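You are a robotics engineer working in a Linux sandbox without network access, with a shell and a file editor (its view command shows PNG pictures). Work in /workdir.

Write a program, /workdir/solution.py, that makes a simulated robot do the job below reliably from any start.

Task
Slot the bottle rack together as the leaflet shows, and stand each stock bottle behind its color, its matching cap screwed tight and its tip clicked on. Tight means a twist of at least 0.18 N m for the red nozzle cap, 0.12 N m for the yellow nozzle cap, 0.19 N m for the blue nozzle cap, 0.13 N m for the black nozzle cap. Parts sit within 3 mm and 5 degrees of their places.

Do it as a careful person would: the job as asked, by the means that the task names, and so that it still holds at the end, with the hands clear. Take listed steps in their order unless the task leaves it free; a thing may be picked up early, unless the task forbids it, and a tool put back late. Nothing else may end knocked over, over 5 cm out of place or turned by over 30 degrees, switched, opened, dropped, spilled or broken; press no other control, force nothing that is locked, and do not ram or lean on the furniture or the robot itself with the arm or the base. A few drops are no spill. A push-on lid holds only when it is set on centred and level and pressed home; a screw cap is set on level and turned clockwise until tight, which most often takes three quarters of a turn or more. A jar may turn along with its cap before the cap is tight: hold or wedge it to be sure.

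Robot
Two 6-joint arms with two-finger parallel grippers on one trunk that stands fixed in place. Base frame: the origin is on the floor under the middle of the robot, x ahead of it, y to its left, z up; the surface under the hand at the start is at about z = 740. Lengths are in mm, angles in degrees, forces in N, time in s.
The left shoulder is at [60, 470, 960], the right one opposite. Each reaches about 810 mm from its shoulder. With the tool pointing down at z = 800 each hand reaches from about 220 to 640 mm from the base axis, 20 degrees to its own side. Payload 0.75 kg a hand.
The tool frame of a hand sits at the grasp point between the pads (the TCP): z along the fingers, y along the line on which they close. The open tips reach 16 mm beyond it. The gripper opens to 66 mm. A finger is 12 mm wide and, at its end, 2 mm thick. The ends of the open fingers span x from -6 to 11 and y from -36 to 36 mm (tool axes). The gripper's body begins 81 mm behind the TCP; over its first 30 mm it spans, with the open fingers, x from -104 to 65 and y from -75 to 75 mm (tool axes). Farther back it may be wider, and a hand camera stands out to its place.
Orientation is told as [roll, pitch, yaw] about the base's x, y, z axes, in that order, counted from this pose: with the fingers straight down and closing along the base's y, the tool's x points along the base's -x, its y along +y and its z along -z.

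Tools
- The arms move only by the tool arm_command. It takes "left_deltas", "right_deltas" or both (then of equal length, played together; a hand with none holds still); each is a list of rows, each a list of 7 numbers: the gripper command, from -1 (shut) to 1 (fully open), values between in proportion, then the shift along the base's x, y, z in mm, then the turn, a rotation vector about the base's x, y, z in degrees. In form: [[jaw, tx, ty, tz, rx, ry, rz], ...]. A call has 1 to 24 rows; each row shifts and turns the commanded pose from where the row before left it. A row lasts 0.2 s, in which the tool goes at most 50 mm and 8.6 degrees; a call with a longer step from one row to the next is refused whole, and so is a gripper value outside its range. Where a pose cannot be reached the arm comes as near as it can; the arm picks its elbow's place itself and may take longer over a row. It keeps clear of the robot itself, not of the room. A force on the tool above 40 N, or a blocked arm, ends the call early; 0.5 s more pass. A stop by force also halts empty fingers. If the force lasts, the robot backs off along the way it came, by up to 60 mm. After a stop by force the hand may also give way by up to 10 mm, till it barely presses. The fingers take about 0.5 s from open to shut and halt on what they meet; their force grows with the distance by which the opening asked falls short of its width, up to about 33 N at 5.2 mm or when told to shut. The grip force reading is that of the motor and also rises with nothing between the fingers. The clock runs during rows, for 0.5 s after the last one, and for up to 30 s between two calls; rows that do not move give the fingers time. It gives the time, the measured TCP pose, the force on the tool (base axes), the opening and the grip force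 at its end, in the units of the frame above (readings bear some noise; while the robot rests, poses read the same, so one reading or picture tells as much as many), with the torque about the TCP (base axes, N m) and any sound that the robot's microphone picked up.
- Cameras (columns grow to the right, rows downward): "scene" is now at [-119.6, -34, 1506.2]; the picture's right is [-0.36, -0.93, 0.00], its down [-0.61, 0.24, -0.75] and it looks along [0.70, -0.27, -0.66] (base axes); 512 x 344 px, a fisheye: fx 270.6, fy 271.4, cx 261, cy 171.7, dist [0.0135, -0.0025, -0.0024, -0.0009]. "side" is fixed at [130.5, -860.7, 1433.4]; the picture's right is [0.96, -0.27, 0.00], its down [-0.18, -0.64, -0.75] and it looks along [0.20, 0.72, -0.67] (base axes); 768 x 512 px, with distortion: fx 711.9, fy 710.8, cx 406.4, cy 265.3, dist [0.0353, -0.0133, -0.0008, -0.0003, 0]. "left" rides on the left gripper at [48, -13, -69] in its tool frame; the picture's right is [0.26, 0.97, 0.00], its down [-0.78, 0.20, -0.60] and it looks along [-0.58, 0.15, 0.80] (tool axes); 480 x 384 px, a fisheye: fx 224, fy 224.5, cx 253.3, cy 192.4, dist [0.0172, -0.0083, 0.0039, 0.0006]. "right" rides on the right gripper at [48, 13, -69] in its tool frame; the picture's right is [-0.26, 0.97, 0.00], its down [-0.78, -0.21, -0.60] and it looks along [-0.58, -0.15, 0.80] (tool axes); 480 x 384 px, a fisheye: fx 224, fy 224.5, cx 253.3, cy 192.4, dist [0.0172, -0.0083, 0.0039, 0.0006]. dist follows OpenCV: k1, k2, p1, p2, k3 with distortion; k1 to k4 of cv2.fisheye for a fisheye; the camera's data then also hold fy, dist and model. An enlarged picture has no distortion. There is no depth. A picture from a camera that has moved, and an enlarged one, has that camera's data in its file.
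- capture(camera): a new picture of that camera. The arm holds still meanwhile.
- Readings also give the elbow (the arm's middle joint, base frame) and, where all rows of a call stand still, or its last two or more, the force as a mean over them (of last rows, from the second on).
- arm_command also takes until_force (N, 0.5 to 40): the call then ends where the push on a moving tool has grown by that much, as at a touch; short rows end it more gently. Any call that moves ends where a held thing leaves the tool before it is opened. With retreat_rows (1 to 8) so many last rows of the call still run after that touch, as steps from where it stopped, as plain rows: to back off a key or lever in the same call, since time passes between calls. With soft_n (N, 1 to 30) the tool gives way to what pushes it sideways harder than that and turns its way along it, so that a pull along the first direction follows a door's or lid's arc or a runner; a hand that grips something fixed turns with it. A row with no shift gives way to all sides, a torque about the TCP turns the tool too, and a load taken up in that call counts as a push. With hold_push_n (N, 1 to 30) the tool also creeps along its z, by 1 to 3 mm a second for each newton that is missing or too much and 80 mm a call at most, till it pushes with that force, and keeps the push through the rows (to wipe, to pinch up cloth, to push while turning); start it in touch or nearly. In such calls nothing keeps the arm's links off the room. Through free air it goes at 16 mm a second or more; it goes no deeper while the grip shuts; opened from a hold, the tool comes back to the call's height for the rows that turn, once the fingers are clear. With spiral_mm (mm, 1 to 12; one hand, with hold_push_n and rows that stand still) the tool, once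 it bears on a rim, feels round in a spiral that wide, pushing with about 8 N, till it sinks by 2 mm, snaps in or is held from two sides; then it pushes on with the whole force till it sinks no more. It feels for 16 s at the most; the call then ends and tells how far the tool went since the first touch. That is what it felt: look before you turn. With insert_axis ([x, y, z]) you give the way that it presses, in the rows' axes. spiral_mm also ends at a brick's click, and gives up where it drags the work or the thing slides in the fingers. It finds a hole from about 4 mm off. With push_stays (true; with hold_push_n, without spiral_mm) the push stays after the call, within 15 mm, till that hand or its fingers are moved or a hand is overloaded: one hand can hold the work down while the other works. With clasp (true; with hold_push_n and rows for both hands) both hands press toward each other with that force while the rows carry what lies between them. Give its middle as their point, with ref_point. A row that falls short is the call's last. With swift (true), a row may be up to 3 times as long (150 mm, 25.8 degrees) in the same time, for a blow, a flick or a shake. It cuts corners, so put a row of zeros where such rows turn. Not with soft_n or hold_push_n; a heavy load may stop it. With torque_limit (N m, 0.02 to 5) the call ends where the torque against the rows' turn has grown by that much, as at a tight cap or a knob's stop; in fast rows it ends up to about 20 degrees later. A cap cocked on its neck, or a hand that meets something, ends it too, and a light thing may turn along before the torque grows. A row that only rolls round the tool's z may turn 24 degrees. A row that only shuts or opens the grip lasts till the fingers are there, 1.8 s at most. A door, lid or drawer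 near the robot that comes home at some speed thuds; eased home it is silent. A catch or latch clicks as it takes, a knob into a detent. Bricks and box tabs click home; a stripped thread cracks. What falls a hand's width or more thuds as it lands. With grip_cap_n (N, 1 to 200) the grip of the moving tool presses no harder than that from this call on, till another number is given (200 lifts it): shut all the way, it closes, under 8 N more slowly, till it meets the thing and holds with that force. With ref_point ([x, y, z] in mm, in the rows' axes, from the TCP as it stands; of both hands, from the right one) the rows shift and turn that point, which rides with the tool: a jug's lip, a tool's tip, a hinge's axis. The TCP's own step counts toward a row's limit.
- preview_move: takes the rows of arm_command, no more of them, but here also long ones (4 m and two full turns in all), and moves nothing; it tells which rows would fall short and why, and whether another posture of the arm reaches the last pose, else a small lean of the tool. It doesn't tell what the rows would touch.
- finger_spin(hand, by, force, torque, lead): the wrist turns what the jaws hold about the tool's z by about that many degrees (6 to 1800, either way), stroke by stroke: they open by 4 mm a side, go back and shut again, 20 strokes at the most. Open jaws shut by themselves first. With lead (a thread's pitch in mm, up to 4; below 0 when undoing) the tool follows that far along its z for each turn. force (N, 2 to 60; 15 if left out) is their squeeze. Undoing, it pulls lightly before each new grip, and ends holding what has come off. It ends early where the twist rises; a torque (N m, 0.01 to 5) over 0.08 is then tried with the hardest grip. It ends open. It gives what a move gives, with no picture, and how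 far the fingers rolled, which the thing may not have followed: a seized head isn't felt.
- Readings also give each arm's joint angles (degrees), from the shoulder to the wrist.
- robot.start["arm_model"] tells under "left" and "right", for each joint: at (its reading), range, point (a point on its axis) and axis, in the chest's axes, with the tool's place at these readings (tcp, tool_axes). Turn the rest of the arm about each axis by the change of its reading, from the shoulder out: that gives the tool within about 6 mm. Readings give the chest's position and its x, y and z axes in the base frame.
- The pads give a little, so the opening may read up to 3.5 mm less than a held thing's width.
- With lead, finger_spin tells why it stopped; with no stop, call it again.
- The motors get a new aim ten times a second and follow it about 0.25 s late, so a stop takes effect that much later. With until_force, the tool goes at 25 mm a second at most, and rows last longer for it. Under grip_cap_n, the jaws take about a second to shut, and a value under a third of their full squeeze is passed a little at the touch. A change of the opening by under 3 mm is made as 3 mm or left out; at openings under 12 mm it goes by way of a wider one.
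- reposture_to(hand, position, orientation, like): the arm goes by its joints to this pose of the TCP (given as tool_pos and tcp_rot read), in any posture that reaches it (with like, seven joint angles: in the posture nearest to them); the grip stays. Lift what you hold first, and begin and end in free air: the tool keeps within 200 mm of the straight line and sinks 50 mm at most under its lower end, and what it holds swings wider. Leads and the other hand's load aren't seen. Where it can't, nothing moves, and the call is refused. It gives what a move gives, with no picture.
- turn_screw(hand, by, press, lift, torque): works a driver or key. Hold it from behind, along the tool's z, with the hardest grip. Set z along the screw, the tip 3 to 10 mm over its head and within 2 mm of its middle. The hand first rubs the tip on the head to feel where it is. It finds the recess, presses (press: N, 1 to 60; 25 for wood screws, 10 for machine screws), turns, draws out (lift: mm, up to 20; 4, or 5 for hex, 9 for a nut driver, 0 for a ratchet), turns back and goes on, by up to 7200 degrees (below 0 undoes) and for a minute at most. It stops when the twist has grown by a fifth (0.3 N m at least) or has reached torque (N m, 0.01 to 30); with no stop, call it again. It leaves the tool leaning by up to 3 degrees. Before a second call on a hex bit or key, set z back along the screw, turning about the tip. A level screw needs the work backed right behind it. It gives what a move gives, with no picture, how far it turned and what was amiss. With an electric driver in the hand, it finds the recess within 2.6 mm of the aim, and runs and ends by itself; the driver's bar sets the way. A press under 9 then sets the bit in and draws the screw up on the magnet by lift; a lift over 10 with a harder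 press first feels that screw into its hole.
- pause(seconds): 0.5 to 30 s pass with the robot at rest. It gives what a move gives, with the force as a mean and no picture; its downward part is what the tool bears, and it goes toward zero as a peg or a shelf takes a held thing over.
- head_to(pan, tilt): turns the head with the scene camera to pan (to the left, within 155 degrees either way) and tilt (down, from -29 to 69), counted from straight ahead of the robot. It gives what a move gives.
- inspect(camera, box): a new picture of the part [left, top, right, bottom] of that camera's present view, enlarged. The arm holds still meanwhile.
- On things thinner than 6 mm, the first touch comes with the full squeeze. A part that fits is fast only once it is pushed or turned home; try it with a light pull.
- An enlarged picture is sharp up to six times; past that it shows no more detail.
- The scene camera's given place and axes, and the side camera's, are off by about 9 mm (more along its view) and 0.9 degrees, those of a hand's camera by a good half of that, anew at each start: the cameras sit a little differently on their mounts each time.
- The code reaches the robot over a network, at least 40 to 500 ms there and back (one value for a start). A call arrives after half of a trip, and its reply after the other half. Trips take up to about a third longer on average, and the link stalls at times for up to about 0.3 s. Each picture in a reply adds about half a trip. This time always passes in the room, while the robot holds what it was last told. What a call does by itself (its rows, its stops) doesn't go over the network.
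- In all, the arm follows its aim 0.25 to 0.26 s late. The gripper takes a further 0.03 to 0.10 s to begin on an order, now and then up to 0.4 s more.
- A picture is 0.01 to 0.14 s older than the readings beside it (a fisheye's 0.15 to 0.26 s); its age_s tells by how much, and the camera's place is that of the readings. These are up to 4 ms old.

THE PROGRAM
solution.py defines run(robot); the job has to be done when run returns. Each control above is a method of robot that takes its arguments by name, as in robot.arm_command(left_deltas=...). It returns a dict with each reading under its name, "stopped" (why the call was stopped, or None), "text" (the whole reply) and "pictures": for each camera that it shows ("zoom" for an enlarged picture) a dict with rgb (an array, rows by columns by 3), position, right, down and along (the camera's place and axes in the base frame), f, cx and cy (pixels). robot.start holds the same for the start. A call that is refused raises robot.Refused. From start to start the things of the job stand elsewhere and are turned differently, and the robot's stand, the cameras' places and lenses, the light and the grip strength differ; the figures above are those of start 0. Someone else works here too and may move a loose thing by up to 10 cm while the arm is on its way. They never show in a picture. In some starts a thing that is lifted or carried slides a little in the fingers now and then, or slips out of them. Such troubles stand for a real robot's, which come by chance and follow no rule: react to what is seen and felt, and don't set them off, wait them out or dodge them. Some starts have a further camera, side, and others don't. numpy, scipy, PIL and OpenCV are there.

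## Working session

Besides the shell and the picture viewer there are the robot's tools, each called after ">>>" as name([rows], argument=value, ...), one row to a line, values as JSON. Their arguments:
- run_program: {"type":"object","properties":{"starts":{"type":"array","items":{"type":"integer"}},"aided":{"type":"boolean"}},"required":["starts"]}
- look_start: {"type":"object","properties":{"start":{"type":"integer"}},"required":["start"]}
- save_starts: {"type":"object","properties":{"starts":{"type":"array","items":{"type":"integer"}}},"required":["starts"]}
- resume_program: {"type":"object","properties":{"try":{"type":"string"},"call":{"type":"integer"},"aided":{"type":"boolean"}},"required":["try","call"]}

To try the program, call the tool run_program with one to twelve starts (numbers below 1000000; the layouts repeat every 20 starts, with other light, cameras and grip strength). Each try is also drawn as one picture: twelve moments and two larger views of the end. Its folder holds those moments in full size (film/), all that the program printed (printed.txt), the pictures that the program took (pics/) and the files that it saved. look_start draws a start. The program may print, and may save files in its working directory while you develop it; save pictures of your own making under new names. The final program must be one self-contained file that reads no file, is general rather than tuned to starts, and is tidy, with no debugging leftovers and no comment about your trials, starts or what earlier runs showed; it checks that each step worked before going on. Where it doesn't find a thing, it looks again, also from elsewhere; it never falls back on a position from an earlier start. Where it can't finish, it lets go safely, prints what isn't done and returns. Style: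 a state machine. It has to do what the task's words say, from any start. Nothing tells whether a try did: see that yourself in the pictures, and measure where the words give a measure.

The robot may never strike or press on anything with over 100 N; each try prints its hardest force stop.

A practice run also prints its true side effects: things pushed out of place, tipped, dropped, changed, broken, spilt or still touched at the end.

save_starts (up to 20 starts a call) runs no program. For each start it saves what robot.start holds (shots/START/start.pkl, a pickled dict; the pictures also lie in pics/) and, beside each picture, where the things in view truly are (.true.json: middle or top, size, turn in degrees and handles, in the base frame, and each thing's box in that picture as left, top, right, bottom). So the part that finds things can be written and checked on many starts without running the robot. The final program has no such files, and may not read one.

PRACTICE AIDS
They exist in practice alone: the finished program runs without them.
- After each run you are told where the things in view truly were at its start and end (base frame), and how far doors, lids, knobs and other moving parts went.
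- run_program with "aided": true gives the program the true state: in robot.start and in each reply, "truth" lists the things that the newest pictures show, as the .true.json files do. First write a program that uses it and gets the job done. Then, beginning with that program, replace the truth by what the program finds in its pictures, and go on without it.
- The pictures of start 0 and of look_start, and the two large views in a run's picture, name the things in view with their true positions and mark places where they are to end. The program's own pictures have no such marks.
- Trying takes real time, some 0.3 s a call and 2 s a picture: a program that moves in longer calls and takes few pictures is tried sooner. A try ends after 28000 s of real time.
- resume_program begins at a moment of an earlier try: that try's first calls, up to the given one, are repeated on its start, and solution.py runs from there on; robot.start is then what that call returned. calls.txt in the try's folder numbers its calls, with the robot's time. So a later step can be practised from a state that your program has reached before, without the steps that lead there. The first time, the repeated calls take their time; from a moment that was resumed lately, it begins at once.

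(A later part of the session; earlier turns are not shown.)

```bash
cd /workdir && wc -l src/*.py && cat src/a_geom.py src/d_arm.py
```

```text
   156 src/a_geom.py
   245 src/b_shapes.py
   428 src/c_vision.py
   291 src/d_arm.py
   266 src/e_world.py
   146 src/f_scene.py
   261 src/g_plan.py
   428 src/h_skills.py
   283 src/i_job.py
  2504 total
import collections
import enum
import functools
import itertools
import math
import numpy as np
import cv2
from scipy.linalg import block_diag
from scipy.ndimage import median_filter
from scipy.spatial import ConvexHull
from scipy.spatial.transform import Rotation

DOWN = np.diag([-1.0, 1.0, -1.0])
UP = np.array([0.0, 0.0, 1.0])


def vec(*values):
    return np.array(values, float)


def unit(v):
    return np.asarray(v, float) / np.linalg.norm(v)


def turn(rotvec_deg):
    return cv2.Rodrigues(np.radians(np.asarray(rotvec_deg, float)))[0]


def rotvec(R):
    return Rotation.from_matrix(R).as_rotvec(degrees=True)


def rot_z(deg):
    c, s = math.cos(math.radians(deg)), math.sin(math.radians(deg))
    return np.array([[c, -s, 0], [s, c, 0], [0, 0, 1.0]])


def rot_y(deg):
    c, s = math.cos(math.radians(deg)), math.sin(math.radians(deg))
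    return np.array([[c, 0, s], [0, 1.0, 0], [-s, 0, c]])


def rot_x(deg):
    c, s = math.cos(math.radians(deg)), math.sin(math.radians(deg))
    return np.array([[1.0, 0, 0], [0, c, -s], [0, s, c]])


def pose(p=(0, 0, 0), R=None):
    T = np.eye(4)
    T[:3, 3] = p
    if R is not None:
        T[:3, :3] = R
    return T


def inv(T):
    return pose(-T[:3, :3].T @ T[:3, 3], T[:3, :3].T)


def apply(T, points):
    return np.asarray(points, float) @ T[:3, :3].T + T[:3, 3]


def shifted(T, d):
    return pose(T[:3, 3] + d, T[:3, :3])


def wrap(deg):
    return (deg + 180.0) % 360.0 - 180.0


def heading(v):
    return math.degrees(math.atan2(v[1], v[0]))


def angle_between(a, b):
    return math.degrees(math.acos(np.clip(unit(a) @ unit(b), -1, 1)))


def tool_rotation(yaw, lean=0.0):
    """Fingers down, leaning by `lean` toward the heading `yaw`; the camera trails that heading."""
    return rot_z(yaw) @ rot_y(-lean) @ DOWN


class Chain:
    """Kinematics of one arm: waist, shoulder, elbow and a spherical wrist."""

    def __init__(self, model, chest):
        used = [0, 1, 3, 4, 5, 6]
        point, axis = np.array(model["point"]), np.array(model["axis"])
        self.limits = np.array(model["range"])[used]
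        self.shoulder = point[1] + chest
        self.side = math.copysign(1.0, axis[0][2])
        upper = point[3] - point[1]
        self.upper = np.linalg.norm(upper)
        self.fore = np.linalg.norm(point[5] - point[3])
        self.hand = np.linalg.norm(np.array(model["tcp"]) - point[5])
        ahead = rot_z(self.side * model["at"][0])[:, 0]
        self.crook = math.degrees(math.atan2(upper @ ahead, upper[2])) - model["at"][1]

    def frames(self, q):
        """Elbow, wrist and tool pose at the joint angles q."""
        waist = rot_z(self.side * q[0])
        elbow = self.shoulder + waist @ rot_y(q[1] + self.crook)[:, 2] * self.upper
        fore = waist @ rot_y(q[1] + q[2])
        wrist = elbow + fore[:, 2] * self.fore
        R = fore @ rot_z(self.side * q[3]) @ rot_y(q[4]) @ rot_z(self.side * q[5])
        return elbow, wrist, pose(wrist + R[:, 2] * self.hand, R)

    def forward(self, q):
        return self.frames(q)[2]

    def solve(self, T, near=None):
        """Joint angles for the tool pose T, or None: elbow up, wrist bent as at `near` or else forward."""
        d = T[:3, 3] - T[:3, 2] * self.hand - self.shoulder
        r, span = math.hypot(d[0], d[1]), np.linalg.norm(d)
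        bend = (span ** 2 - self.upper ** 2 - self.fore ** 2) / (2 * self.upper * self.fore)
        if abs(bend) >= 1:
            return None
        bend = math.acos(bend)
        lift = math.atan2(r, d[2]) - math.atan2(self.fore * math.sin(bend), self.upper + self.fore * math.cos(bend))
        q = np.zeros(6)
        q[0] = self.side * heading(d)
        q[1] = math.degrees(lift) - self.crook
        q[2] = math.degrees(bend) + self.crook
        W = (rot_z(self.side * q[0]) @ rot_y(q[1] + q[2])).T @ T[:3, :3]
        q[3] = self.side * math.degrees(math.atan2(W[1, 2], W[0, 2]))
        q[4] = math.degrees(math.acos(np.clip(W[2, 2], -1, 1)))
        q[5] = self.side * math.degrees(math.atan2(W[2, 1], -W[2, 0]))
        if near is not None:
            if near[4] < 0:
                q[3:] = wrap(q[3] + 180), -q[4], q[5] + 180
            q[5] = near[5] + wrap(q[5] - near[5])
        return q

    def jacobian(self, q):
        """Tool shift (mm) and turn (degrees) for one degree of each joint."""
        T = self.forward(q)
        J = np.zeros((6, 6))
        for j in range(6):
            U = self.forward(q + 0.01 * np.eye(6)[j])
            J[:, j] = np.r_[U[:3, 3] - T[:3, 3], rotvec(U[:3, :3] @ T[:3, :3].T)] / 0.01
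        return J


def read_pose(reply, hand):
    roll, pitch, yaw = reply[hand + "_tcp_rot"]
    return pose(reply[hand + "_tool_pos"], rot_z(yaw) @ rot_y(pitch) @ rot_x(roll) @ DOWN)


def read_joints(reply, hand):
    return np.array(reply[hand + "_joint angles"], float)[[0, 1, 3, 4, 5, 6]]


def pose_angles(T):
    return Rotation.from_matrix(T[:3, :3] @ DOWN).as_euler("xyz", degrees=True)


# ---------------------------------------------------------------- arms

FULL_OPENING = 66.0
ROW_MM, ROW_DEG, ROLL_DEG, ROWS = 49.0, 8.5, 20.0, 24
GIVE = vec(0.0, 0.19, 0.23, 0.0, 0.9, 0.0)
# What the readings may be off by: six joint offsets, shift and tilt of the shoulder, the camera's seat.
ARM_DOUBT = vec(0.8, 0.7, 0.6, 2.5, 1.5, 2.5, 3, 3, 4, 0.5, 0.5, 4, 4, 4.5, 0.4, 0.4, 0.4)


def jaw_for(opening):
    return float(np.clip(2 * opening / FULL_OPENING - 1, -1, 1))


class Trouble(Exception):
    """A step did not work out; the state machine decides what to do next."""


class Lost(Trouble):
    """A thing is not where it was thought to be."""

    def __init__(self, thing, how="is not where it was"):
        super().__init__(f"the {thing.name} {how}")
        self.thing = thing


class Awkward(Trouble):
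    """The thing in the hand has to be put down and taken anew."""


class Link:
    """The robot's controls, with the newest readings and the sounds heard."""

    def __init__(self, robot):
        self.robot, self.reading, self.sounds = robot, robot.start, []

    def call(self, control, **arguments):
        try:
            reply = getattr(self.robot, control)(**arguments)
        except self.robot.Refused as refusal:
            raise Trouble(f"{control} was refused: {refusal}")
        if "left_tool_pos" in reply:
            self.reading = reply
        self.sounds.append(str(reply.get("heard") or ""))
        heard(self, control, reply)  # dev
        return reply

    def heard(self, *words):
        return any(word in sound for sound in self.sounds for word in words)


class Arm:
    """One arm. Poses are true ones: the readings corrected by `error`, which the cameras calibrate."""

    def __init__(self, link, name):
        start = link.robot.start
        self.link, self.name = link, name
        self.chain = Chain(start["arm_model"][name], vec(*start["chest position"]))
        self.mount = inv(read_pose(start, name)) @ View(start["pictures"][name]).T
        self.cast = colour_cast(start["pictures"][name])
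        self.error, self.doubt = np.zeros(len(ARM_DOUBT)), ARM_DOUBT
        self.jaw, self.width = 1.0, 0.0
        self.held = self.grip = self.first_grip = None
        self.drift, self.way = np.zeros(6), np.zeros(6)
        self.aim, self.goal = self.lead(self.q), self.q

    @property
    def q(self):
        joints = read_joints(self.link.reading, self.name)
        exact = self.chain.solve(read_pose(self.link.reading, self.name), joints)
        return exact if exact is not None and np.abs(exact - joints).max() < 2 else joints

    def read(self, what):
        return self.link.reading[f"{self.name}_{what}"]

    def footing(self, error):
        return nudged(np.eye(4), np.r_[error[6:11], 0], self.chain.shoulder)

    def tool(self, q=None, error=None):
        error = self.error if error is None else error
        return self.footing(error) @ self.chain.forward((self.q if q is None else q) + error[:6])

    def eye(self, error=None):
        """The camera in the tool's frame."""
        return nudged(self.mount, (self.error if error is None else error)[11:], self.mount[:3, 3])

    def camera(self, view, error=None):
        return self.tool(error=error) @ self.eye(error)

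    def solve(self, T, near=None):
        q = self.chain.solve(inv(self.footing(self.error)) @ T, near)
        return None if q is None else q - self.error[:6]

    def lead(self, q, way=0.0):
        """The aim that brings the soft joints, moving that way, to the angles q against their sag and friction."""
        elbow, wrist, _ = self.chain.frames(q)
        reach, fore = (np.linalg.norm((wrist - joint)[:2]) / 1000 for joint in (self.chain.shoulder, elbow))
        return q + self.drift + vec(0, -2.45 * reach, -2.27 * fore, 0, 0, 0) + way * vec(0.2, 1.56 * reach, 0.41, 0.08, 0.1, 0.27)

    def strain(self, q, slack=0.0):
        """A cost that grows toward the joints' limits, a stretched elbow and a straight wrist."""
        if q is None:
            return math.inf
        bend = q[2] - self.chain.crook
        if min(bend - 16, 160 - q[2], 66 - q[1], 135 - abs(q[3]), abs(q[4]) - 14, q[4] + 100, 120 - q[4], 165 - abs(q[5])) < -slack:
            return math.inf
        return (0.5 * (max(0, 42 - bend) + max(0, q[2] - 140) + max(0, 35 - abs(q[4])) + max(0, q[4] - 108))
                + 0.08 * abs(q[3]) + 0.02 * abs(q[5]))

    def rows(self, aims):
        rows = []
        for first, last in zip([self.aim] + aims, aims):
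            only_rolls = np.abs(last - first)[:5].max() < 1e-6
            n = int(np.abs(last - first).max() / (ROLL_DEG if only_rolls else ROW_DEG)) + 1
            while True:
                poses = [self.chain.forward(first + (last - first) * k / n) for k in range(n + 1)]
                steps = np.array([deviation(b, a) for a, b in zip(poses, poses[1:])])
                if only_rolls or (np.linalg.norm(steps.reshape(-1, 2, 3), axis=2) < (ROW_MM, ROW_DEG)).all():
                    break
                n += 1
            rows += [[float(self.jaw), *step] for step in steps.tolist()]
        return rows

    def send(self, aims, **options):
        """Plays the joint aims."""
        rows = self.rows(aims)
        calls = math.ceil(len(rows) / ROWS)
        for k in range(calls):
            part = rows[k * len(rows) // calls:(k + 1) * len(rows) // calls]
            stopped = self.link.call("arm_command", **{self.name + "_deltas": part}, **options)["stopped"]
            if stopped:
                self.aim, self.goal, self.way = self.q, self.q, np.zeros(6)
                raise Trouble(f"the {self.name} arm was stopped: {stopped}")
        self.aim = aims[-1]

    def follow(self, path, touching=False, **options):
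        """Goes through the joint angles of the path, leading each joint by its sag and friction."""
        aims, aim, last, way = [], self.aim, self.goal if touching else self.q, self.way
        for q in path:
            moves = np.abs(q - last) > 0.03
            way = np.where(moves, np.sign(q - last), way)
            aim = np.where(moves, self.lead(q, way), aim)
            last = np.where(moves, q, last)
            aims.append(aim)
        before = self.q
        old = self.aim  # dev
        self.send(aims, **options)
        moved(self, before, old, aims, path, way, touching)  # dev
        self.way, self.goal = way, last
        if not touching:
            driven = np.abs(last - before) > 0.03
            self.drift = self.drift + 0.25 * driven * np.clip(last - self.q, -1, 1)

    def line(self, start, end, near, pace=40.0):
        """Joint angles along a straight line, in steps of at most `pace`; None where the arm can't."""
        swing = rotvec(end[:3, :3] @ start[:3, :3].T)
        ahead = [unit(T[:3, 1] * (1, 1, 0) + 1e-9) for T in (start, end)]
        short = wrap(heading(ahead[1]) - heading(ahead[0])) if np.linalg.norm(swing) > 30 else 0.0
        for about_z in (short, short - math.copysign(360, short)):
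            tilt = rotvec(rot_z(-about_z) @ end[:3, :3] @ start[:3, :3].T)
            shift = end[:3, 3] - start[:3, 3]
            n = int(max(np.linalg.norm(shift) / pace, (abs(about_z) + np.linalg.norm(tilt)) / 8.0)) + 1
            path, q = [], near
            for share in np.arange(1, n + 1) / n:
                T = pose(start[:3, 3] + shift * share, rot_z(about_z * share) @ turn(tilt * share) @ start[:3, :3])
                before, q = q, self.solve(T, q)
                if q is None or np.abs(q - before).max() > 40 or abs(q[5]) > 173:
                    break
                path.append(q)
            else:
                return path
        return None

    def route(self, poses, pace=40.0, near=None):
        near = self.q if near is None else near
        path, start = [], self.tool(near)
        for end in poses:
            leg = self.line(start, end, near, pace)
            if leg is None:
                return None
            path, start, near = path + leg, end, leg[-1]
        return path

    def move(self, *poses, pace=40.0, touching=False, **options):
        """Straight lines through the poses; in touch with something, from the last goal on."""
        path = self.route(poses, pace, self.goal if touching else None)
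        if path is None:
            raise Trouble(f"the {self.name} arm can't get to {poses[-1][:3, 3].round()}")
        self.follow(path + path[-1:], touching, **options)

    def bearing(self, q, force):
        """The aim with which the tool, held up at q, bears straight down with that force."""
        torque = np.degrees(self.chain.jacobian(q)[2]) * -force / 1000
        way = np.where(np.abs(GIVE * torque) > 0.1, np.sign(torque), self.way)
        return self.lead(q, way) + GIVE * torque

    def relax(self):
        """Stops pressing on whatever the tool touches."""
        self.send([self.lead(self.q)] * 2)
        self.goal, self.way = self.q, np.zeros(6)

    def settle(self, T, within=0.5, point=(0, 0, 0), tries=6):
        """Corrects until `point` of the tool is that near its place, seen from above. Returns the miss."""
        lags = 0
        for attempt in range(tries + 1):
            now = self.tool()
            miss = apply(T, point) - apply(now, point)
            lags = lags + 1 if miss[2] < -3 else 0
            if lags == 4:
                raise Trouble(f"the {self.name} hand is held up by something")
            twist = rotvec(T[:3, :3] @ now[:3, :3].T)
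            if attempt == tries or (np.hypot(*miss[:2]) < within and abs(miss[2]) < 1 + 2 * within
                                    and np.abs(twist).max() < 0.3 + within):
                return miss
            J = self.chain.jacobian(self.q)
            J[:3] += np.radians(np.cross(J[3:].T, now[:3, :3] @ vec(*point))).T
            weight = vec(1, 1, 0.3, 0.6, 0.6, 1.0)
            stiff = vec(1.5, 2.0, 1.5, 0.3, 0.3, 0.3) * (np.linalg.norm(miss) < 2.5)
            A = np.vstack([J * weight[:, None], np.diag(stiff)])
            step = np.linalg.lstsq(A, np.r_[np.r_[miss, twist] * weight, np.zeros(6)], rcond=None)[0]
            self.follow([self.q + step])

    def set_opening(self, opening, **options):
        self.jaw = jaw_for(opening)
        self.send([self.aim], **options)

    def repost(self, T, like=None):
        """Goes to T by the joints, which also tells exactly where the arm aims."""
        self.drift = np.zeros(6)
        aim = self.lead(self.solve(T, like))
        target = self.chain.forward(aim)
        self.link.call("reposture_to", hand=self.name, position=target[:3, 3].tolist(),
                       orientation=pose_angles(target).tolist(), like=np.insert(aim, 2, 0.0).tolist())
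        self.aim, self.goal, self.way = aim, self.q, np.zeros(6)

    @property
    def grips(self):
        """Whether the shut fingers are as far apart as what they should hold is wide."""
        return -4 < self.read("opening") - self.width < 2

    @property
    def load(self):
        """The pose of the thing in the hand."""
        return self.tool() @ self.grip

    def picture(self):
        return View(self.link.call("capture", camera=self.name)["pictures"][self.name], self.cast)

    def fingers(self):
        return Body(fingers_shape(round(max(self.read("opening"), 0.5)), 1.0), self.tool(), rides=True)


class Head:
    """The scene camera."""

    def __init__(self, link):
        self.link, self.cast = link, colour_cast(link.robot.start["pictures"]["scene"])
        self.error, self.doubt = np.zeros(6), vec(6, 6, 10, 0.7, 0.7, 0.7)

    def camera(self, view, error=None):
        return view.T @ nudged(np.eye(4), self.error if error is None else error, np.zeros(3))

    def panorama(self, low, high, tilt=52.0, focal=850.0, tile=(170, 114)):
        """Enlarged pictures of the table between two corners, joined into one view."""
        self.link.call("head_to", pan=5.0, tilt=tilt)
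        whole = View(self.link.call("capture", camera="scene")["pictures"]["scene"])
        corners = np.array([(x, y, z) for x in np.linspace(low[0], high[0], 5) for y in np.linspace(low[1], high[1], 5)
                            for z in (TABLE_TOP, TABLE_TOP + 120)])
        local = apply(inv(whole.T), corners)
        uv = np.clip(whole.project(local), 0, (whole.width, whole.height))
        flat = local[:, :2] / local[:, 2:] * focal
        origin, size = flat.min(0), np.ptp(flat, axis=0).astype(int)
        rays = np.dstack([*np.meshgrid(*[(origin[k] + np.arange(size[k])) / focal for k in (0, 1)]), np.ones(size[::-1])])
        rgb, depth = np.zeros((*size[::-1], 3), np.uint8), np.zeros(size[::-1], np.float32)
        counts = np.ceil(np.ptp(uv, axis=0) / (0.9 * np.array(tile))).astype(int)
        for cell in np.ndindex(*counts):
            middle = uv.min(0) + np.ptp(uv, axis=0) * (np.array(cell) + 0.5) / counts
            corner = np.clip(middle - np.array(tile) / 2, 0, vec(whole.width, whole.height) - tile).astype(int)
            part = self.link.call("inspect", camera="scene", box=[*corner.tolist(), *(corner + tile).tolist()])
            part = View(part["pictures"]["zoom"])
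            at = part.project(rays @ (whole.T[:3, :3].T @ part.T[:3, :3])).astype(np.float32)
            inside = np.minimum(at, (part.width - 1, part.height - 1) - at).min(-1)
            tones, usual = cv2.remap(part.rgb, at[..., 0], at[..., 1], cv2.INTER_CUBIC), whole.sample(whole.tones, whole.project(rays[::4, ::4]))
            fair = (inside[::4, ::4] > 0) & (np.maximum(usual.max(-1), tones[::4, ::4].max(-1)) < 240) & (usual.min(-1) > 40)
            gain = np.median(usual[fair].sum(-1) / (tones[::4, ::4][fair].sum(-1) + 1)) if fair.sum() > 100 else 1.0
            rgb[inside > depth] = np.minimum(tones[inside > depth] * gain, 255)
            depth = np.maximum(depth, inside)
        right, down, along = whole.T[:3, :3].T
        return View({"rgb": rgb, "position": whole.T[:3, 3], "right": right, "down": down, "along": along,
                     "f": focal, "cx": -origin[0], "cy": -origin[1]}, self.cast)
```

```bash
cd /workdir && cat src/h_skills.py
```

```text
# ---------------------------------------------------------------- handling

PRESS, SWAY = 3.5, 2.2
TIGHT = {"red": 0.18, "yellow": 0.12, "blue": 0.19, "black": 0.13}


class Fitting:
    """Guides the thing in an arm's hand relative to its seat on a host. Offsets are along the seat's
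    axes; it tilts about the point `pivot` along the seat's x."""

    def __init__(self, scene, arm, host, seat, pivot=0.0):
        self.scene, self.arm, self.host, self.seat, self.pivot = scene, arm, host, seat, pivot

    @property
    def frame(self):
        return self.host.T @ self.seat @ pose((self.pivot, 0, 0))

    def tool(self, height, along=0.0, across=0.0, roll=0.0, pitch=0.0, yaw=0.0):
        offset = pose((along, across, height), rot_z(yaw) @ rot_y(pitch) @ rot_x(roll))
        return self.frame @ offset @ pose((-self.pivot, 0, 0)) @ inv(self.arm.grip)

    @property
    def offset(self):
        return deviation(inv(self.frame) @ self.arm.load @ pose((self.pivot, 0, 0)), np.eye(4))

    @property
    def height(self):
        return self.offset[2]

    def go(self, height, pace=5.0, touching=False, **offsets):
        self.arm.move(self.tool(height, **offsets), pace=pace, touching=touching)
        note("  go", round(height, 1), *(f"{k[:2]}{v:.1f}" for k, v in offsets.items()), self.offset.round(1), self.arm.read("force"))  # dev

    def wriggle(self, height, **offsets):
        """Goes down to that height, rocking across the seat so that a plate does not jam in its slots."""
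        levels = np.arange(self.height - 3, height + 1, -3.0)
        rocking = [self.tool(level, across=SWAY * (-1) ** k, **offsets) for k, level in enumerate(levels)]
        self.arm.move(*rocking, self.tool(height, **offsets), pace=3, touching=True)
        note("  wriggle", round(height, 1), *(f"{k[:2]}{v:.1f}" for k, v in offsets.items()), self.offset.round(1), self.arm.read("force"))  # dev

    def look(self):
        self.scene.confirm(self.arm, self.host)

    def hover(self, height, within=0.5, **offsets):
        """Lines the thing up at that height, by sight."""
        for _ in range(3):
            self.go(height + 2, **offsets)
            aim = self.tool(height, **offsets)
            self.look()
            if np.linalg.norm(deviation(self.tool(height, **offsets), aim)) < 3:
                break
        self.arm.settle(self.tool(height, **offsets), within, apply(self.arm.grip, (self.pivot, 0, 0)))
        note("  hover", self.offset.round(1))  # dev

    def feel(self, level, steps):
        """Bears lightly on an edge at that level and goes through the offsets until the thing drops past it."""
        self.go(level - PRESS, 2.5, True, **steps[0])
        for offsets in steps:
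            if self.height < level - 4.2:
                return True
            self.go(min(self.height, level + 1) - PRESS, 1.0, True, **offsets)
        return self.height < level - 4.2


class Hands:
    """What the arms can do with the parts."""

    def __init__(self, link, scene):
        self.link, self.scene = link, scene
        self.left, self.right = self.arms = Arm(link, "left"), Arm(link, "right")
        self.planner = Planner(scene, *self.arms)

    @staticmethod
    def parking(arm):
        side = math.copysign(1, arm.chain.shoulder[1])
        return pose(arm.chain.shoulder + (140, 290 * side, 140), tool_rotation(40 * side))

    def park(self, arm):
        if np.linalg.norm(arm.tool()[:3, 3] - self.parking(arm)[:3, 3]) > 40:
            self.planner.travel(arm, self.parking(arm))

    def travel(self, arm, T):
        self.park(self.right if arm is self.left else self.left)
        self.planner.travel(arm, T)

    def look_down_on(self, point, distance, spins):
        """Yields an arm each time that its camera has been brought over the point."""
        for spin in spins:
            for arm in sorted(self.arms, key=lambda arm: (np.linalg.norm(point - arm.chain.shoulder) + 0.3 * np.linalg.norm(point - arm.tool()[:3, 3]))):
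                T = self.planner.vantage(arm, point, distance, spin)
                if T is not None and not arm.held:
                    arm.jaw = 1.0
                    self.travel(arm, T)
                    yield arm
                    break

    def examine(self, thing):
        """Takes a close look from above, to tell how a thing stands or lies."""
        middle, across = thing.middle, thing.T[:3, 1] * (1, 1, 0) * (not thing.round)
        aside = math.copysign(75, across @ (TABLE_MIDDLE - middle)) * across
        for arm in self.look_down_on(middle + aside, 55 + 0.8 * thing.shape.radius, (0, 70, -70)):
            view = arm.picture()
            thing.forget()
            if self.scene.spot(view, arm.camera(view), [thing], [middle], 22 + 0.2 * thing.shape.radius, 0.45, [arm.fingers()]):
                body = self.scene.look(arm, thing)[thing]
                if body.seen >= 8 and body.agreement > (0.7 if thing.kind == "tip" else 0.5):
                    return
        thing.decoys.append(middle)
        raise Lost(thing)

    def review(self, thing, arm=None):
        """Measures a thing that sits on another, from more sides if need be. Returns whether it was seen."""
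        arms = itertools.chain([arm] if arm else [], self.look_down_on(thing.middle, 75 + 0.5 * thing.shape.radius, (0, 80, -80)))
        return any(convincing(self.scene.look(arm, thing)[thing]) for arm in arms)

    def take(self, thing, plan):
        """Takes hold of the thing and lifts it free. Returns False if it lies too far off for the plan."""
        arm, planned = plan.arm, thing.T

        def tool(height):
            return shifted(thing.T @ plan.spin @ inv(plan.grip), UP * height)

        arm.jaw = jaw_for(plan.width + AROUND)
        self.travel(arm, tool(65 if thing.kind == "bottle" else 45))
        for height, shift, pace in ((16, 4, 12), (0, 1.5, 7)):
            self.scene.confirm(arm, thing, shift)
            if np.linalg.norm(deviation(thing.T, planned)) > 12:
                arm.move(shifted(arm.tool(), UP * (30 - height)), pace=12)
                return False
            arm.move(tool(height), pace=pace)
        arm.settle(tool(0), 0.6, PAD)
        self.shut(arm, thing, plan.width)
        between = inv(arm.tool()) @ thing.T @ plan.spin
        thing.forget()
        arm.held = thing
        arm.grip = arm.first_grip = shifted(plan.grip, (apply(between @ inv(plan.grip), PAD) - PAD) * (1, 0, 1))
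        arm.move(shifted(arm.tool(), UP * (12 if thing.kind == "base" else 18)), pace=4)
        if thing.kind != "base":
            arm.move(shifted(arm.tool(), UP * 30), pace=15)
        return True

    @staticmethod
    def shut(arm, thing, width):
        arm.width = width
        arm.set_opening(0)
        note("  shut", thing.name, arm.read("opening"), arm.read("grip_force"))  # dev
        if not arm.grips:
            raise Trouble(f"the fingers did not close on the {thing.name}")

    @staticmethod
    def let_go(arm, rise):
        arm.relax()
        arm.set_opening(arm.width + APART)
        arm.held = None
        arm.move(shifted(arm.tool(), UP * 20), pace=7)
        if rise > 20:
            arm.move(shifted(arm.tool(), UP * (rise - 20)), pace=20)

    def withdraw(self, arm):
        """Backs a hand off from whatever it is at, with its load if it has one."""
        if not arm.held:
            arm.set_opening(max(arm.read("opening") + 10, 24))
        T = arm.tool()
        if T[2, 2] > -0.4 and not arm.held:
            arm.move(T @ pose((0, 0, -STAND_OFF)), pace=10)
        else:
            arm.move(arm.tool(self.planner.raised(arm, arm.q, min(T[2, 3] + 70, 960))), pace=12)

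    def set_down(self, arm, T):
        """Lowers the thing in the hand to the pose T on the table and leaves it there."""
        thing = arm.held
        arm.move(shifted(T, UP * 6) @ inv(arm.grip), pace=10)
        arm.move(shifted(T, -UP * 2) @ inv(arm.grip), pace=2.5, touching=True)
        thing.rest(levelled(arm.load, T))
        self.let_go(arm, 55)
        self.scene.confirm(arm, thing, shift=4)

    def carry_base(self, arm, way):
        arm.move(*[T @ inv(arm.grip) for T in way[1:]], pace=20)
        self.set_down(arm, shifted(way[-1], -UP * ENTRY["base"]))

    def put_aside(self, arm, places=()):
        """Puts the thing in the hand down on one of the places, or else on any free one, standing if it can."""
        thing = arm.held
        self.scene.look(arm)
        for choice in itertools.chain([places], (self.planner.free_places(thing, rest) for rest in thing.rests())):
            cost, goal = self.planner.placing(arm, thing, arm.grip, arm.width, choice)
            if cost < math.inf:
                self.travel(arm, shifted(goal, UP * 30) @ inv(arm.grip))
                return self.set_down(arm, goal)
        raise Trouble(f"there is no place to put the {thing.name} down")

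    def approach(self, arm, host, seat, height, pivot=0.0, **offsets):
        """Brings the thing in the hand over its seat, turned as suits the arm."""
        thing = arm.held
        cost, goal = self.planner.placing(arm, thing, arm.grip, arm.width, [host.T @ seat])
        if cost == math.inf:
            cost, goal = self.planner.placing(arm, thing, arm.grip, arm.width, [host.T @ seat], slack=4.0)
        if cost == math.inf:
            raise Awkward(f"the {thing.name} can't be brought to its place as it is held")
        fit = Fitting(self.scene, arm, host, inv(host.T) @ goal, pivot)
        self.travel(arm, fit.tool(height, **offsets))
        fit.look()
        return fit

    def leave_on(self, fit, seat, rise):
        fit.arm.held.mount(fit.host, seat)
        self.let_go(fit.arm, rise)

    def slot_in(self, arm, seat):
        """Halves a divider into the wall, or the rail into the dividers: a tilted edge is swept across
        the slots till it drops in, then its low end is slid along till the first notch catches."""
        divider = arm.held.kind == "divider"
        top, notch = (53.0, 27.3) if divider else (50.0, 22.0)
        way = 1 if divider else -math.copysign(1, inv(arm.grip)[0, 3])
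        fit = self.approach(arm, self.scene.base, seat, top + 28, HALF_SPAN * divider, along=-3 * way)
        self.enter_slots(fit, top, -3 * way)
        fit.pivot = HALF_SPAN if divider else -way * STATIONS[-1]
        for attempt in range(4):
            tilted = dict(along=-way * (2.5 + attempt % 2), pitch=-5.0 * way)
            fit.wriggle(notch + 9, **tilted)
            fit.look()
            fit.wriggle(notch + 3, **tilted)
            if (self.catch_wall if divider else self.catch_dividers)(fit, notch, way, **tilted):
                break
        else:
            raise Trouble(f"the notches of the {arm.held.name} do not meet")
        fit.go(fit.height - 1, 4)
        fit.look()
        fit.wriggle(5)
        for yaw in (0, 0, 2, -2, 0) if divider else (0, 0):
            fit.go(min(fit.height, 0) - PRESS, 2.5, True, yaw=yaw)
            if fit.height < 1.0 and yaw == 0:
                break
        self.leave_on(fit, seat, 55)

    @staticmethod
    def enter_slots(fit, top, along):
        arm = fit.arm
        side = min((1, -1), key=lambda s: arm.strain(arm.solve(fit.tool(top, roll=6 * s))))
        for _ in range(4):
            fit.hover(top + 7, 1.0, along=along, across=1.5 * side, roll=6 * side)
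            if fit.feel(top, [dict(along=along, across=side * y, roll=6 * side) for y in np.arange(1.5, -10, -1.5)]):
                return fit.go(fit.height - 1, 4, along=along)
        raise Trouble(f"the {arm.held.name} does not enter its slot")

    @staticmethod
    def catch_wall(fit, notch, way, along, pitch):
        return fit.feel(notch, [dict(along=along + way * x, pitch=pitch) for x in np.arange(0, 9, 1.5)])

    @staticmethod
    def catch_dividers(fit, notch, way, along, pitch):
        """The rail gives in the fingers, so its low end is swept at a set height; then it is levelled and shaken in."""
        fit.go(notch - PRESS, 2.5, True, along=along, pitch=pitch)
        for x in (2, 5, 8):
            fit.go(notch - PRESS, 1.0, True, along=way * x, pitch=pitch)
        fit.go(notch - 9, 2.5, True, along=way * 3, pitch=0.6 * pitch)
        fit.go(notch - 9, 2.5, True, along=way * 3, pitch=0.2 * pitch)
        fit.pivot, low_end = 0.0, fit.pivot
        if fit.feel(notch - 2, [dict(along=way * x) for x in (2, 0, -3, -6, 0, 3, 6)]):
            return True
        fit.pivot = low_end
        return False

    def lower_into(self, arm, host, seat, mouth, within):
        """Lowers a round thing into or onto its host, whose mouth is that far above the seat."""
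        fit = self.approach(arm, host, seat, mouth + 25)
        for attempt in range(6):
            nudge = dict(zip(("along", "across"), 1.2 * (attempt > 1) * rot_z(90 * attempt)[:2, 0]))
            fit.hover(mouth + 5, within, **nudge)
            fit.go(mouth - 7, 2.5, True, **nudge)
            if fit.height < mouth - 2.5:
                return fit
        raise Trouble(f"the {arm.held.name} does not go into its place")

    def stand_in(self, arm, seat):
        fit = self.lower_into(arm, self.scene.base, seat, RACK_TOP - FLOOR_TOP, 0.7)
        fit.go(8, 8)
        fit.go(-2.5, 4, True)
        self.leave_on(fit, seat, 62)

    def set_on(self, arm, bottle, seat):
        fit = self.lower_into(arm, bottle, seat, BOTTLE_HEIGHT - LOOSE_CAP, 0.5)
        fit.go(-2.5, 5, True)
        self.leave_on(fit, seat, 45)

    def click_on(self, arm, cap, seat):
        self.link.sounds.clear()
        fit = self.lower_into(arm, cap, seat, CAP_HEIGHT - TIP_SEAT, 0.4)
        fit.go(2, 2.5)
        for force in (4, 8, 12, 16, 21, 26, 32):
            if not self.link.heard("snap", "click") and fit.height > -3.5:
                arm.send([arm.bearing(arm.solve(fit.tool(min(fit.height, 3) - 2), arm.q), force)] * 3)
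                note("  press", force, fit.offset.round(1), arm.read("force"))  # dev
        if not self.link.heard("snap", "click"):
            raise Trouble(f"the {arm.held.name} does not click on")
        self.leave_on(fit, seat, 40)


class Capping:
    """The left hand's work from straight above on a cap that sits on a bottle in the rack."""

    def __init__(self, hands, cap):
        self.hands, self.scene, self.arm = hands, hands.scene, hands.left
        self.cap, self.bottle = cap, cap.host

    def over(self, height):
        at = self.cap.T[:3, 3]
        return pose(at + UP * (FINGER_END + 1 + height), tool_rotation(heading(at - self.arm.chain.shoulder) + 130))

    def arrive(self):
        self.arm.jaw = jaw_for(32.4 + APART)
        self.hands.planner.travel(self.arm, self.over(48))
        self.scene.confirm(self.arm, self.cap, shift=4)

    def grip_cap(self):
        self.arm.move(self.over(18), pace=12)
        self.scene.confirm(self.arm, self.cap, shift=1.5)
        self.arm.move(self.over(0), pace=6)
        self.arm.settle(self.over(0), 0.6, PAD * (0, 0, 1))
        self.hands.shut(self.arm, self.cap, 32.4)

    @property
    def astray(self):
        """The way from the middle of the cell to the bottle."""
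        return (self.bottle.T[:3, 3] - apply(self.scene.base.T, (CELLS[self.bottle.colour], 0, 0))) * (1, 1, 0)

    def stand_at(self, home):
        """Lowers the bottle until the tool is at `home`, and lets go."""
        arm = self.arm
        T = pose(home, arm.tool()[:3, :3])
        arm.move(shifted(T, UP * 6), pace=7)
        arm.settle(shifted(T, UP * 4), 0.6, PAD, tries=3)
        arm.move(shifted(T, -UP * 2), pace=3, touching=True)
        self.bottle.put(shifted(self.bottle.T, -self.astray))
        self.hands.let_go(arm, 45)

    def centre(self):
        self.grip_cap()
        home = self.arm.tool()[:3, 3] - self.astray
        self.arm.move(shifted(self.arm.tool(), UP * 6), pace=3)
        self.stand_at(home)


class Screwing(Capping):
    """The left hand runs a cap down, then lifts its bottle by it, so that the right hand can hold the
    bottle from the side while the cap is turned tight."""

    def __init__(self, hands, cap):
        super().__init__(hands, cap)
        self.holder, self.clockwise = hands.right, self.arm.chain.side * np.eye(6)[5]
        lifted = shifted(self.bottle.T, UP * LIFT)
        side = hands.planner.side_grip(lifted)
        if side is None:
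            raise Trouble(f"the {self.bottle.name} can't be held from the side")
        self.side, self.posture = shifted(side[0], -lifted[:3, 3]), side[1]
        note("side", self.posture.round())  # dev

    def beside(self, back, lift=0.0):
        return shifted(self.side, self.bottle.T[:3, 3] + UP * lift) @ pose((0, 0, -back))

    @property
    def twist(self):
        return abs(self.arm.read("ft_torque")[2])

    def take_places(self):
        self.holder.jaw = jaw_for(55)
        if np.abs(self.holder.q - self.posture).max() > 45:
            self.hands.park(self.arm)
        self.hands.planner.travel(self.holder, self.beside(STAND_OFF, LIFT), self.posture)
        self.arrive()

    def run_down(self):
        """Turns stroke by stroke until the cap sinks no more. Returns the twist that the wrist's friction shows."""
        arm = self.arm
        for stroke in range(6):
            self.grip_cap()
            q, heights, twists = arm.q, [], []
            for angle in (5, 70, 140, 210, 280):
                arm.send([arm.bearing(q + angle * self.clockwise, 20)] * 2)
                heights.append(arm.tool()[2, 3])
                twists.append(self.twist)
            note("  stroke", self.cap.seat[:3, 3].round(1), (np.array(heights) - heights[0]).round(1), twists, arm.read("opening"))  # dev
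            self.hands.let_go(arm, 20)
            self.cap.seat = shifted(self.cap.seat, UP * (heights[-1] - heights[0]))
            arm.follow([arm.q + (q - arm.q) * self.clockwise ** 2] * 2)
            self.scene.confirm(arm, self.cap)
            if heights[2] - heights[-1] < 0.7 and self.cap.seat[2, 3] < TIGHT_CAP + 2.5:
                return float(np.median(twists[1:]))
        raise Trouble(f"the {self.cap.name} does not run down its thread")

    def tighten(self, friction):
        arm, holder, bottle = self.arm, self.holder, self.bottle
        self.grip_cap()
        seat, low = bottle.seat, arm.tool()
        home = low[:3, 3] - self.astray
        try:
            arm.move(shifted(low, UP * LIFT), pace=7)
            bottle.put(shifted(bottle.T, (arm.tool() - low)[:3, 3]))
            self.hold()
            self.turn_tight(friction)
        finally:
            bottle.seat = seat
            arm.relax()
            holder.set_opening(55)
            holder.move(self.beside(STAND_OFF, LIFT), pace=10)
            self.stand_at(home)

    def hold(self):
        for back, shift in ((35, 4), (0, 1.5)):
            self.scene.confirm(self.holder, self.bottle, shift)
            self.holder.move(self.beside(back), pace=8)
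        self.holder.settle(self.beside(0), 0.8, PAD)
        self.hands.shut(self.holder, self.bottle, 46.8)

    def turn_tight(self, friction):
        arm, tight = self.arm, TIGHT[self.cap.colour]
        q, angle, twists, ample = arm.q, 0.0, [0.0], friction + 1.5 * tight + 0.05
        while angle < 200 and arm.grips:
            angle += 2.5 if twists[-1] > friction + 0.06 or angle < 5 else 5.0
            arm.send([arm.lead(q) + angle * self.clockwise] * 2)
            twists.append(self.twist)
            note("  turn", angle, round((arm.q - q) @ self.clockwise, 1), twists[-1], round(ample, 2), self.holder.read("ft_torque")[2], arm.read("opening"))  # dev
            if twists[-1] > ample + 0.12 or np.mean(twists[-2:]) > ample or min(twists[-8:]) > friction + 1.2 * tight:
                return
        raise Trouble(f"the {self.cap.name} does not get tight")
```

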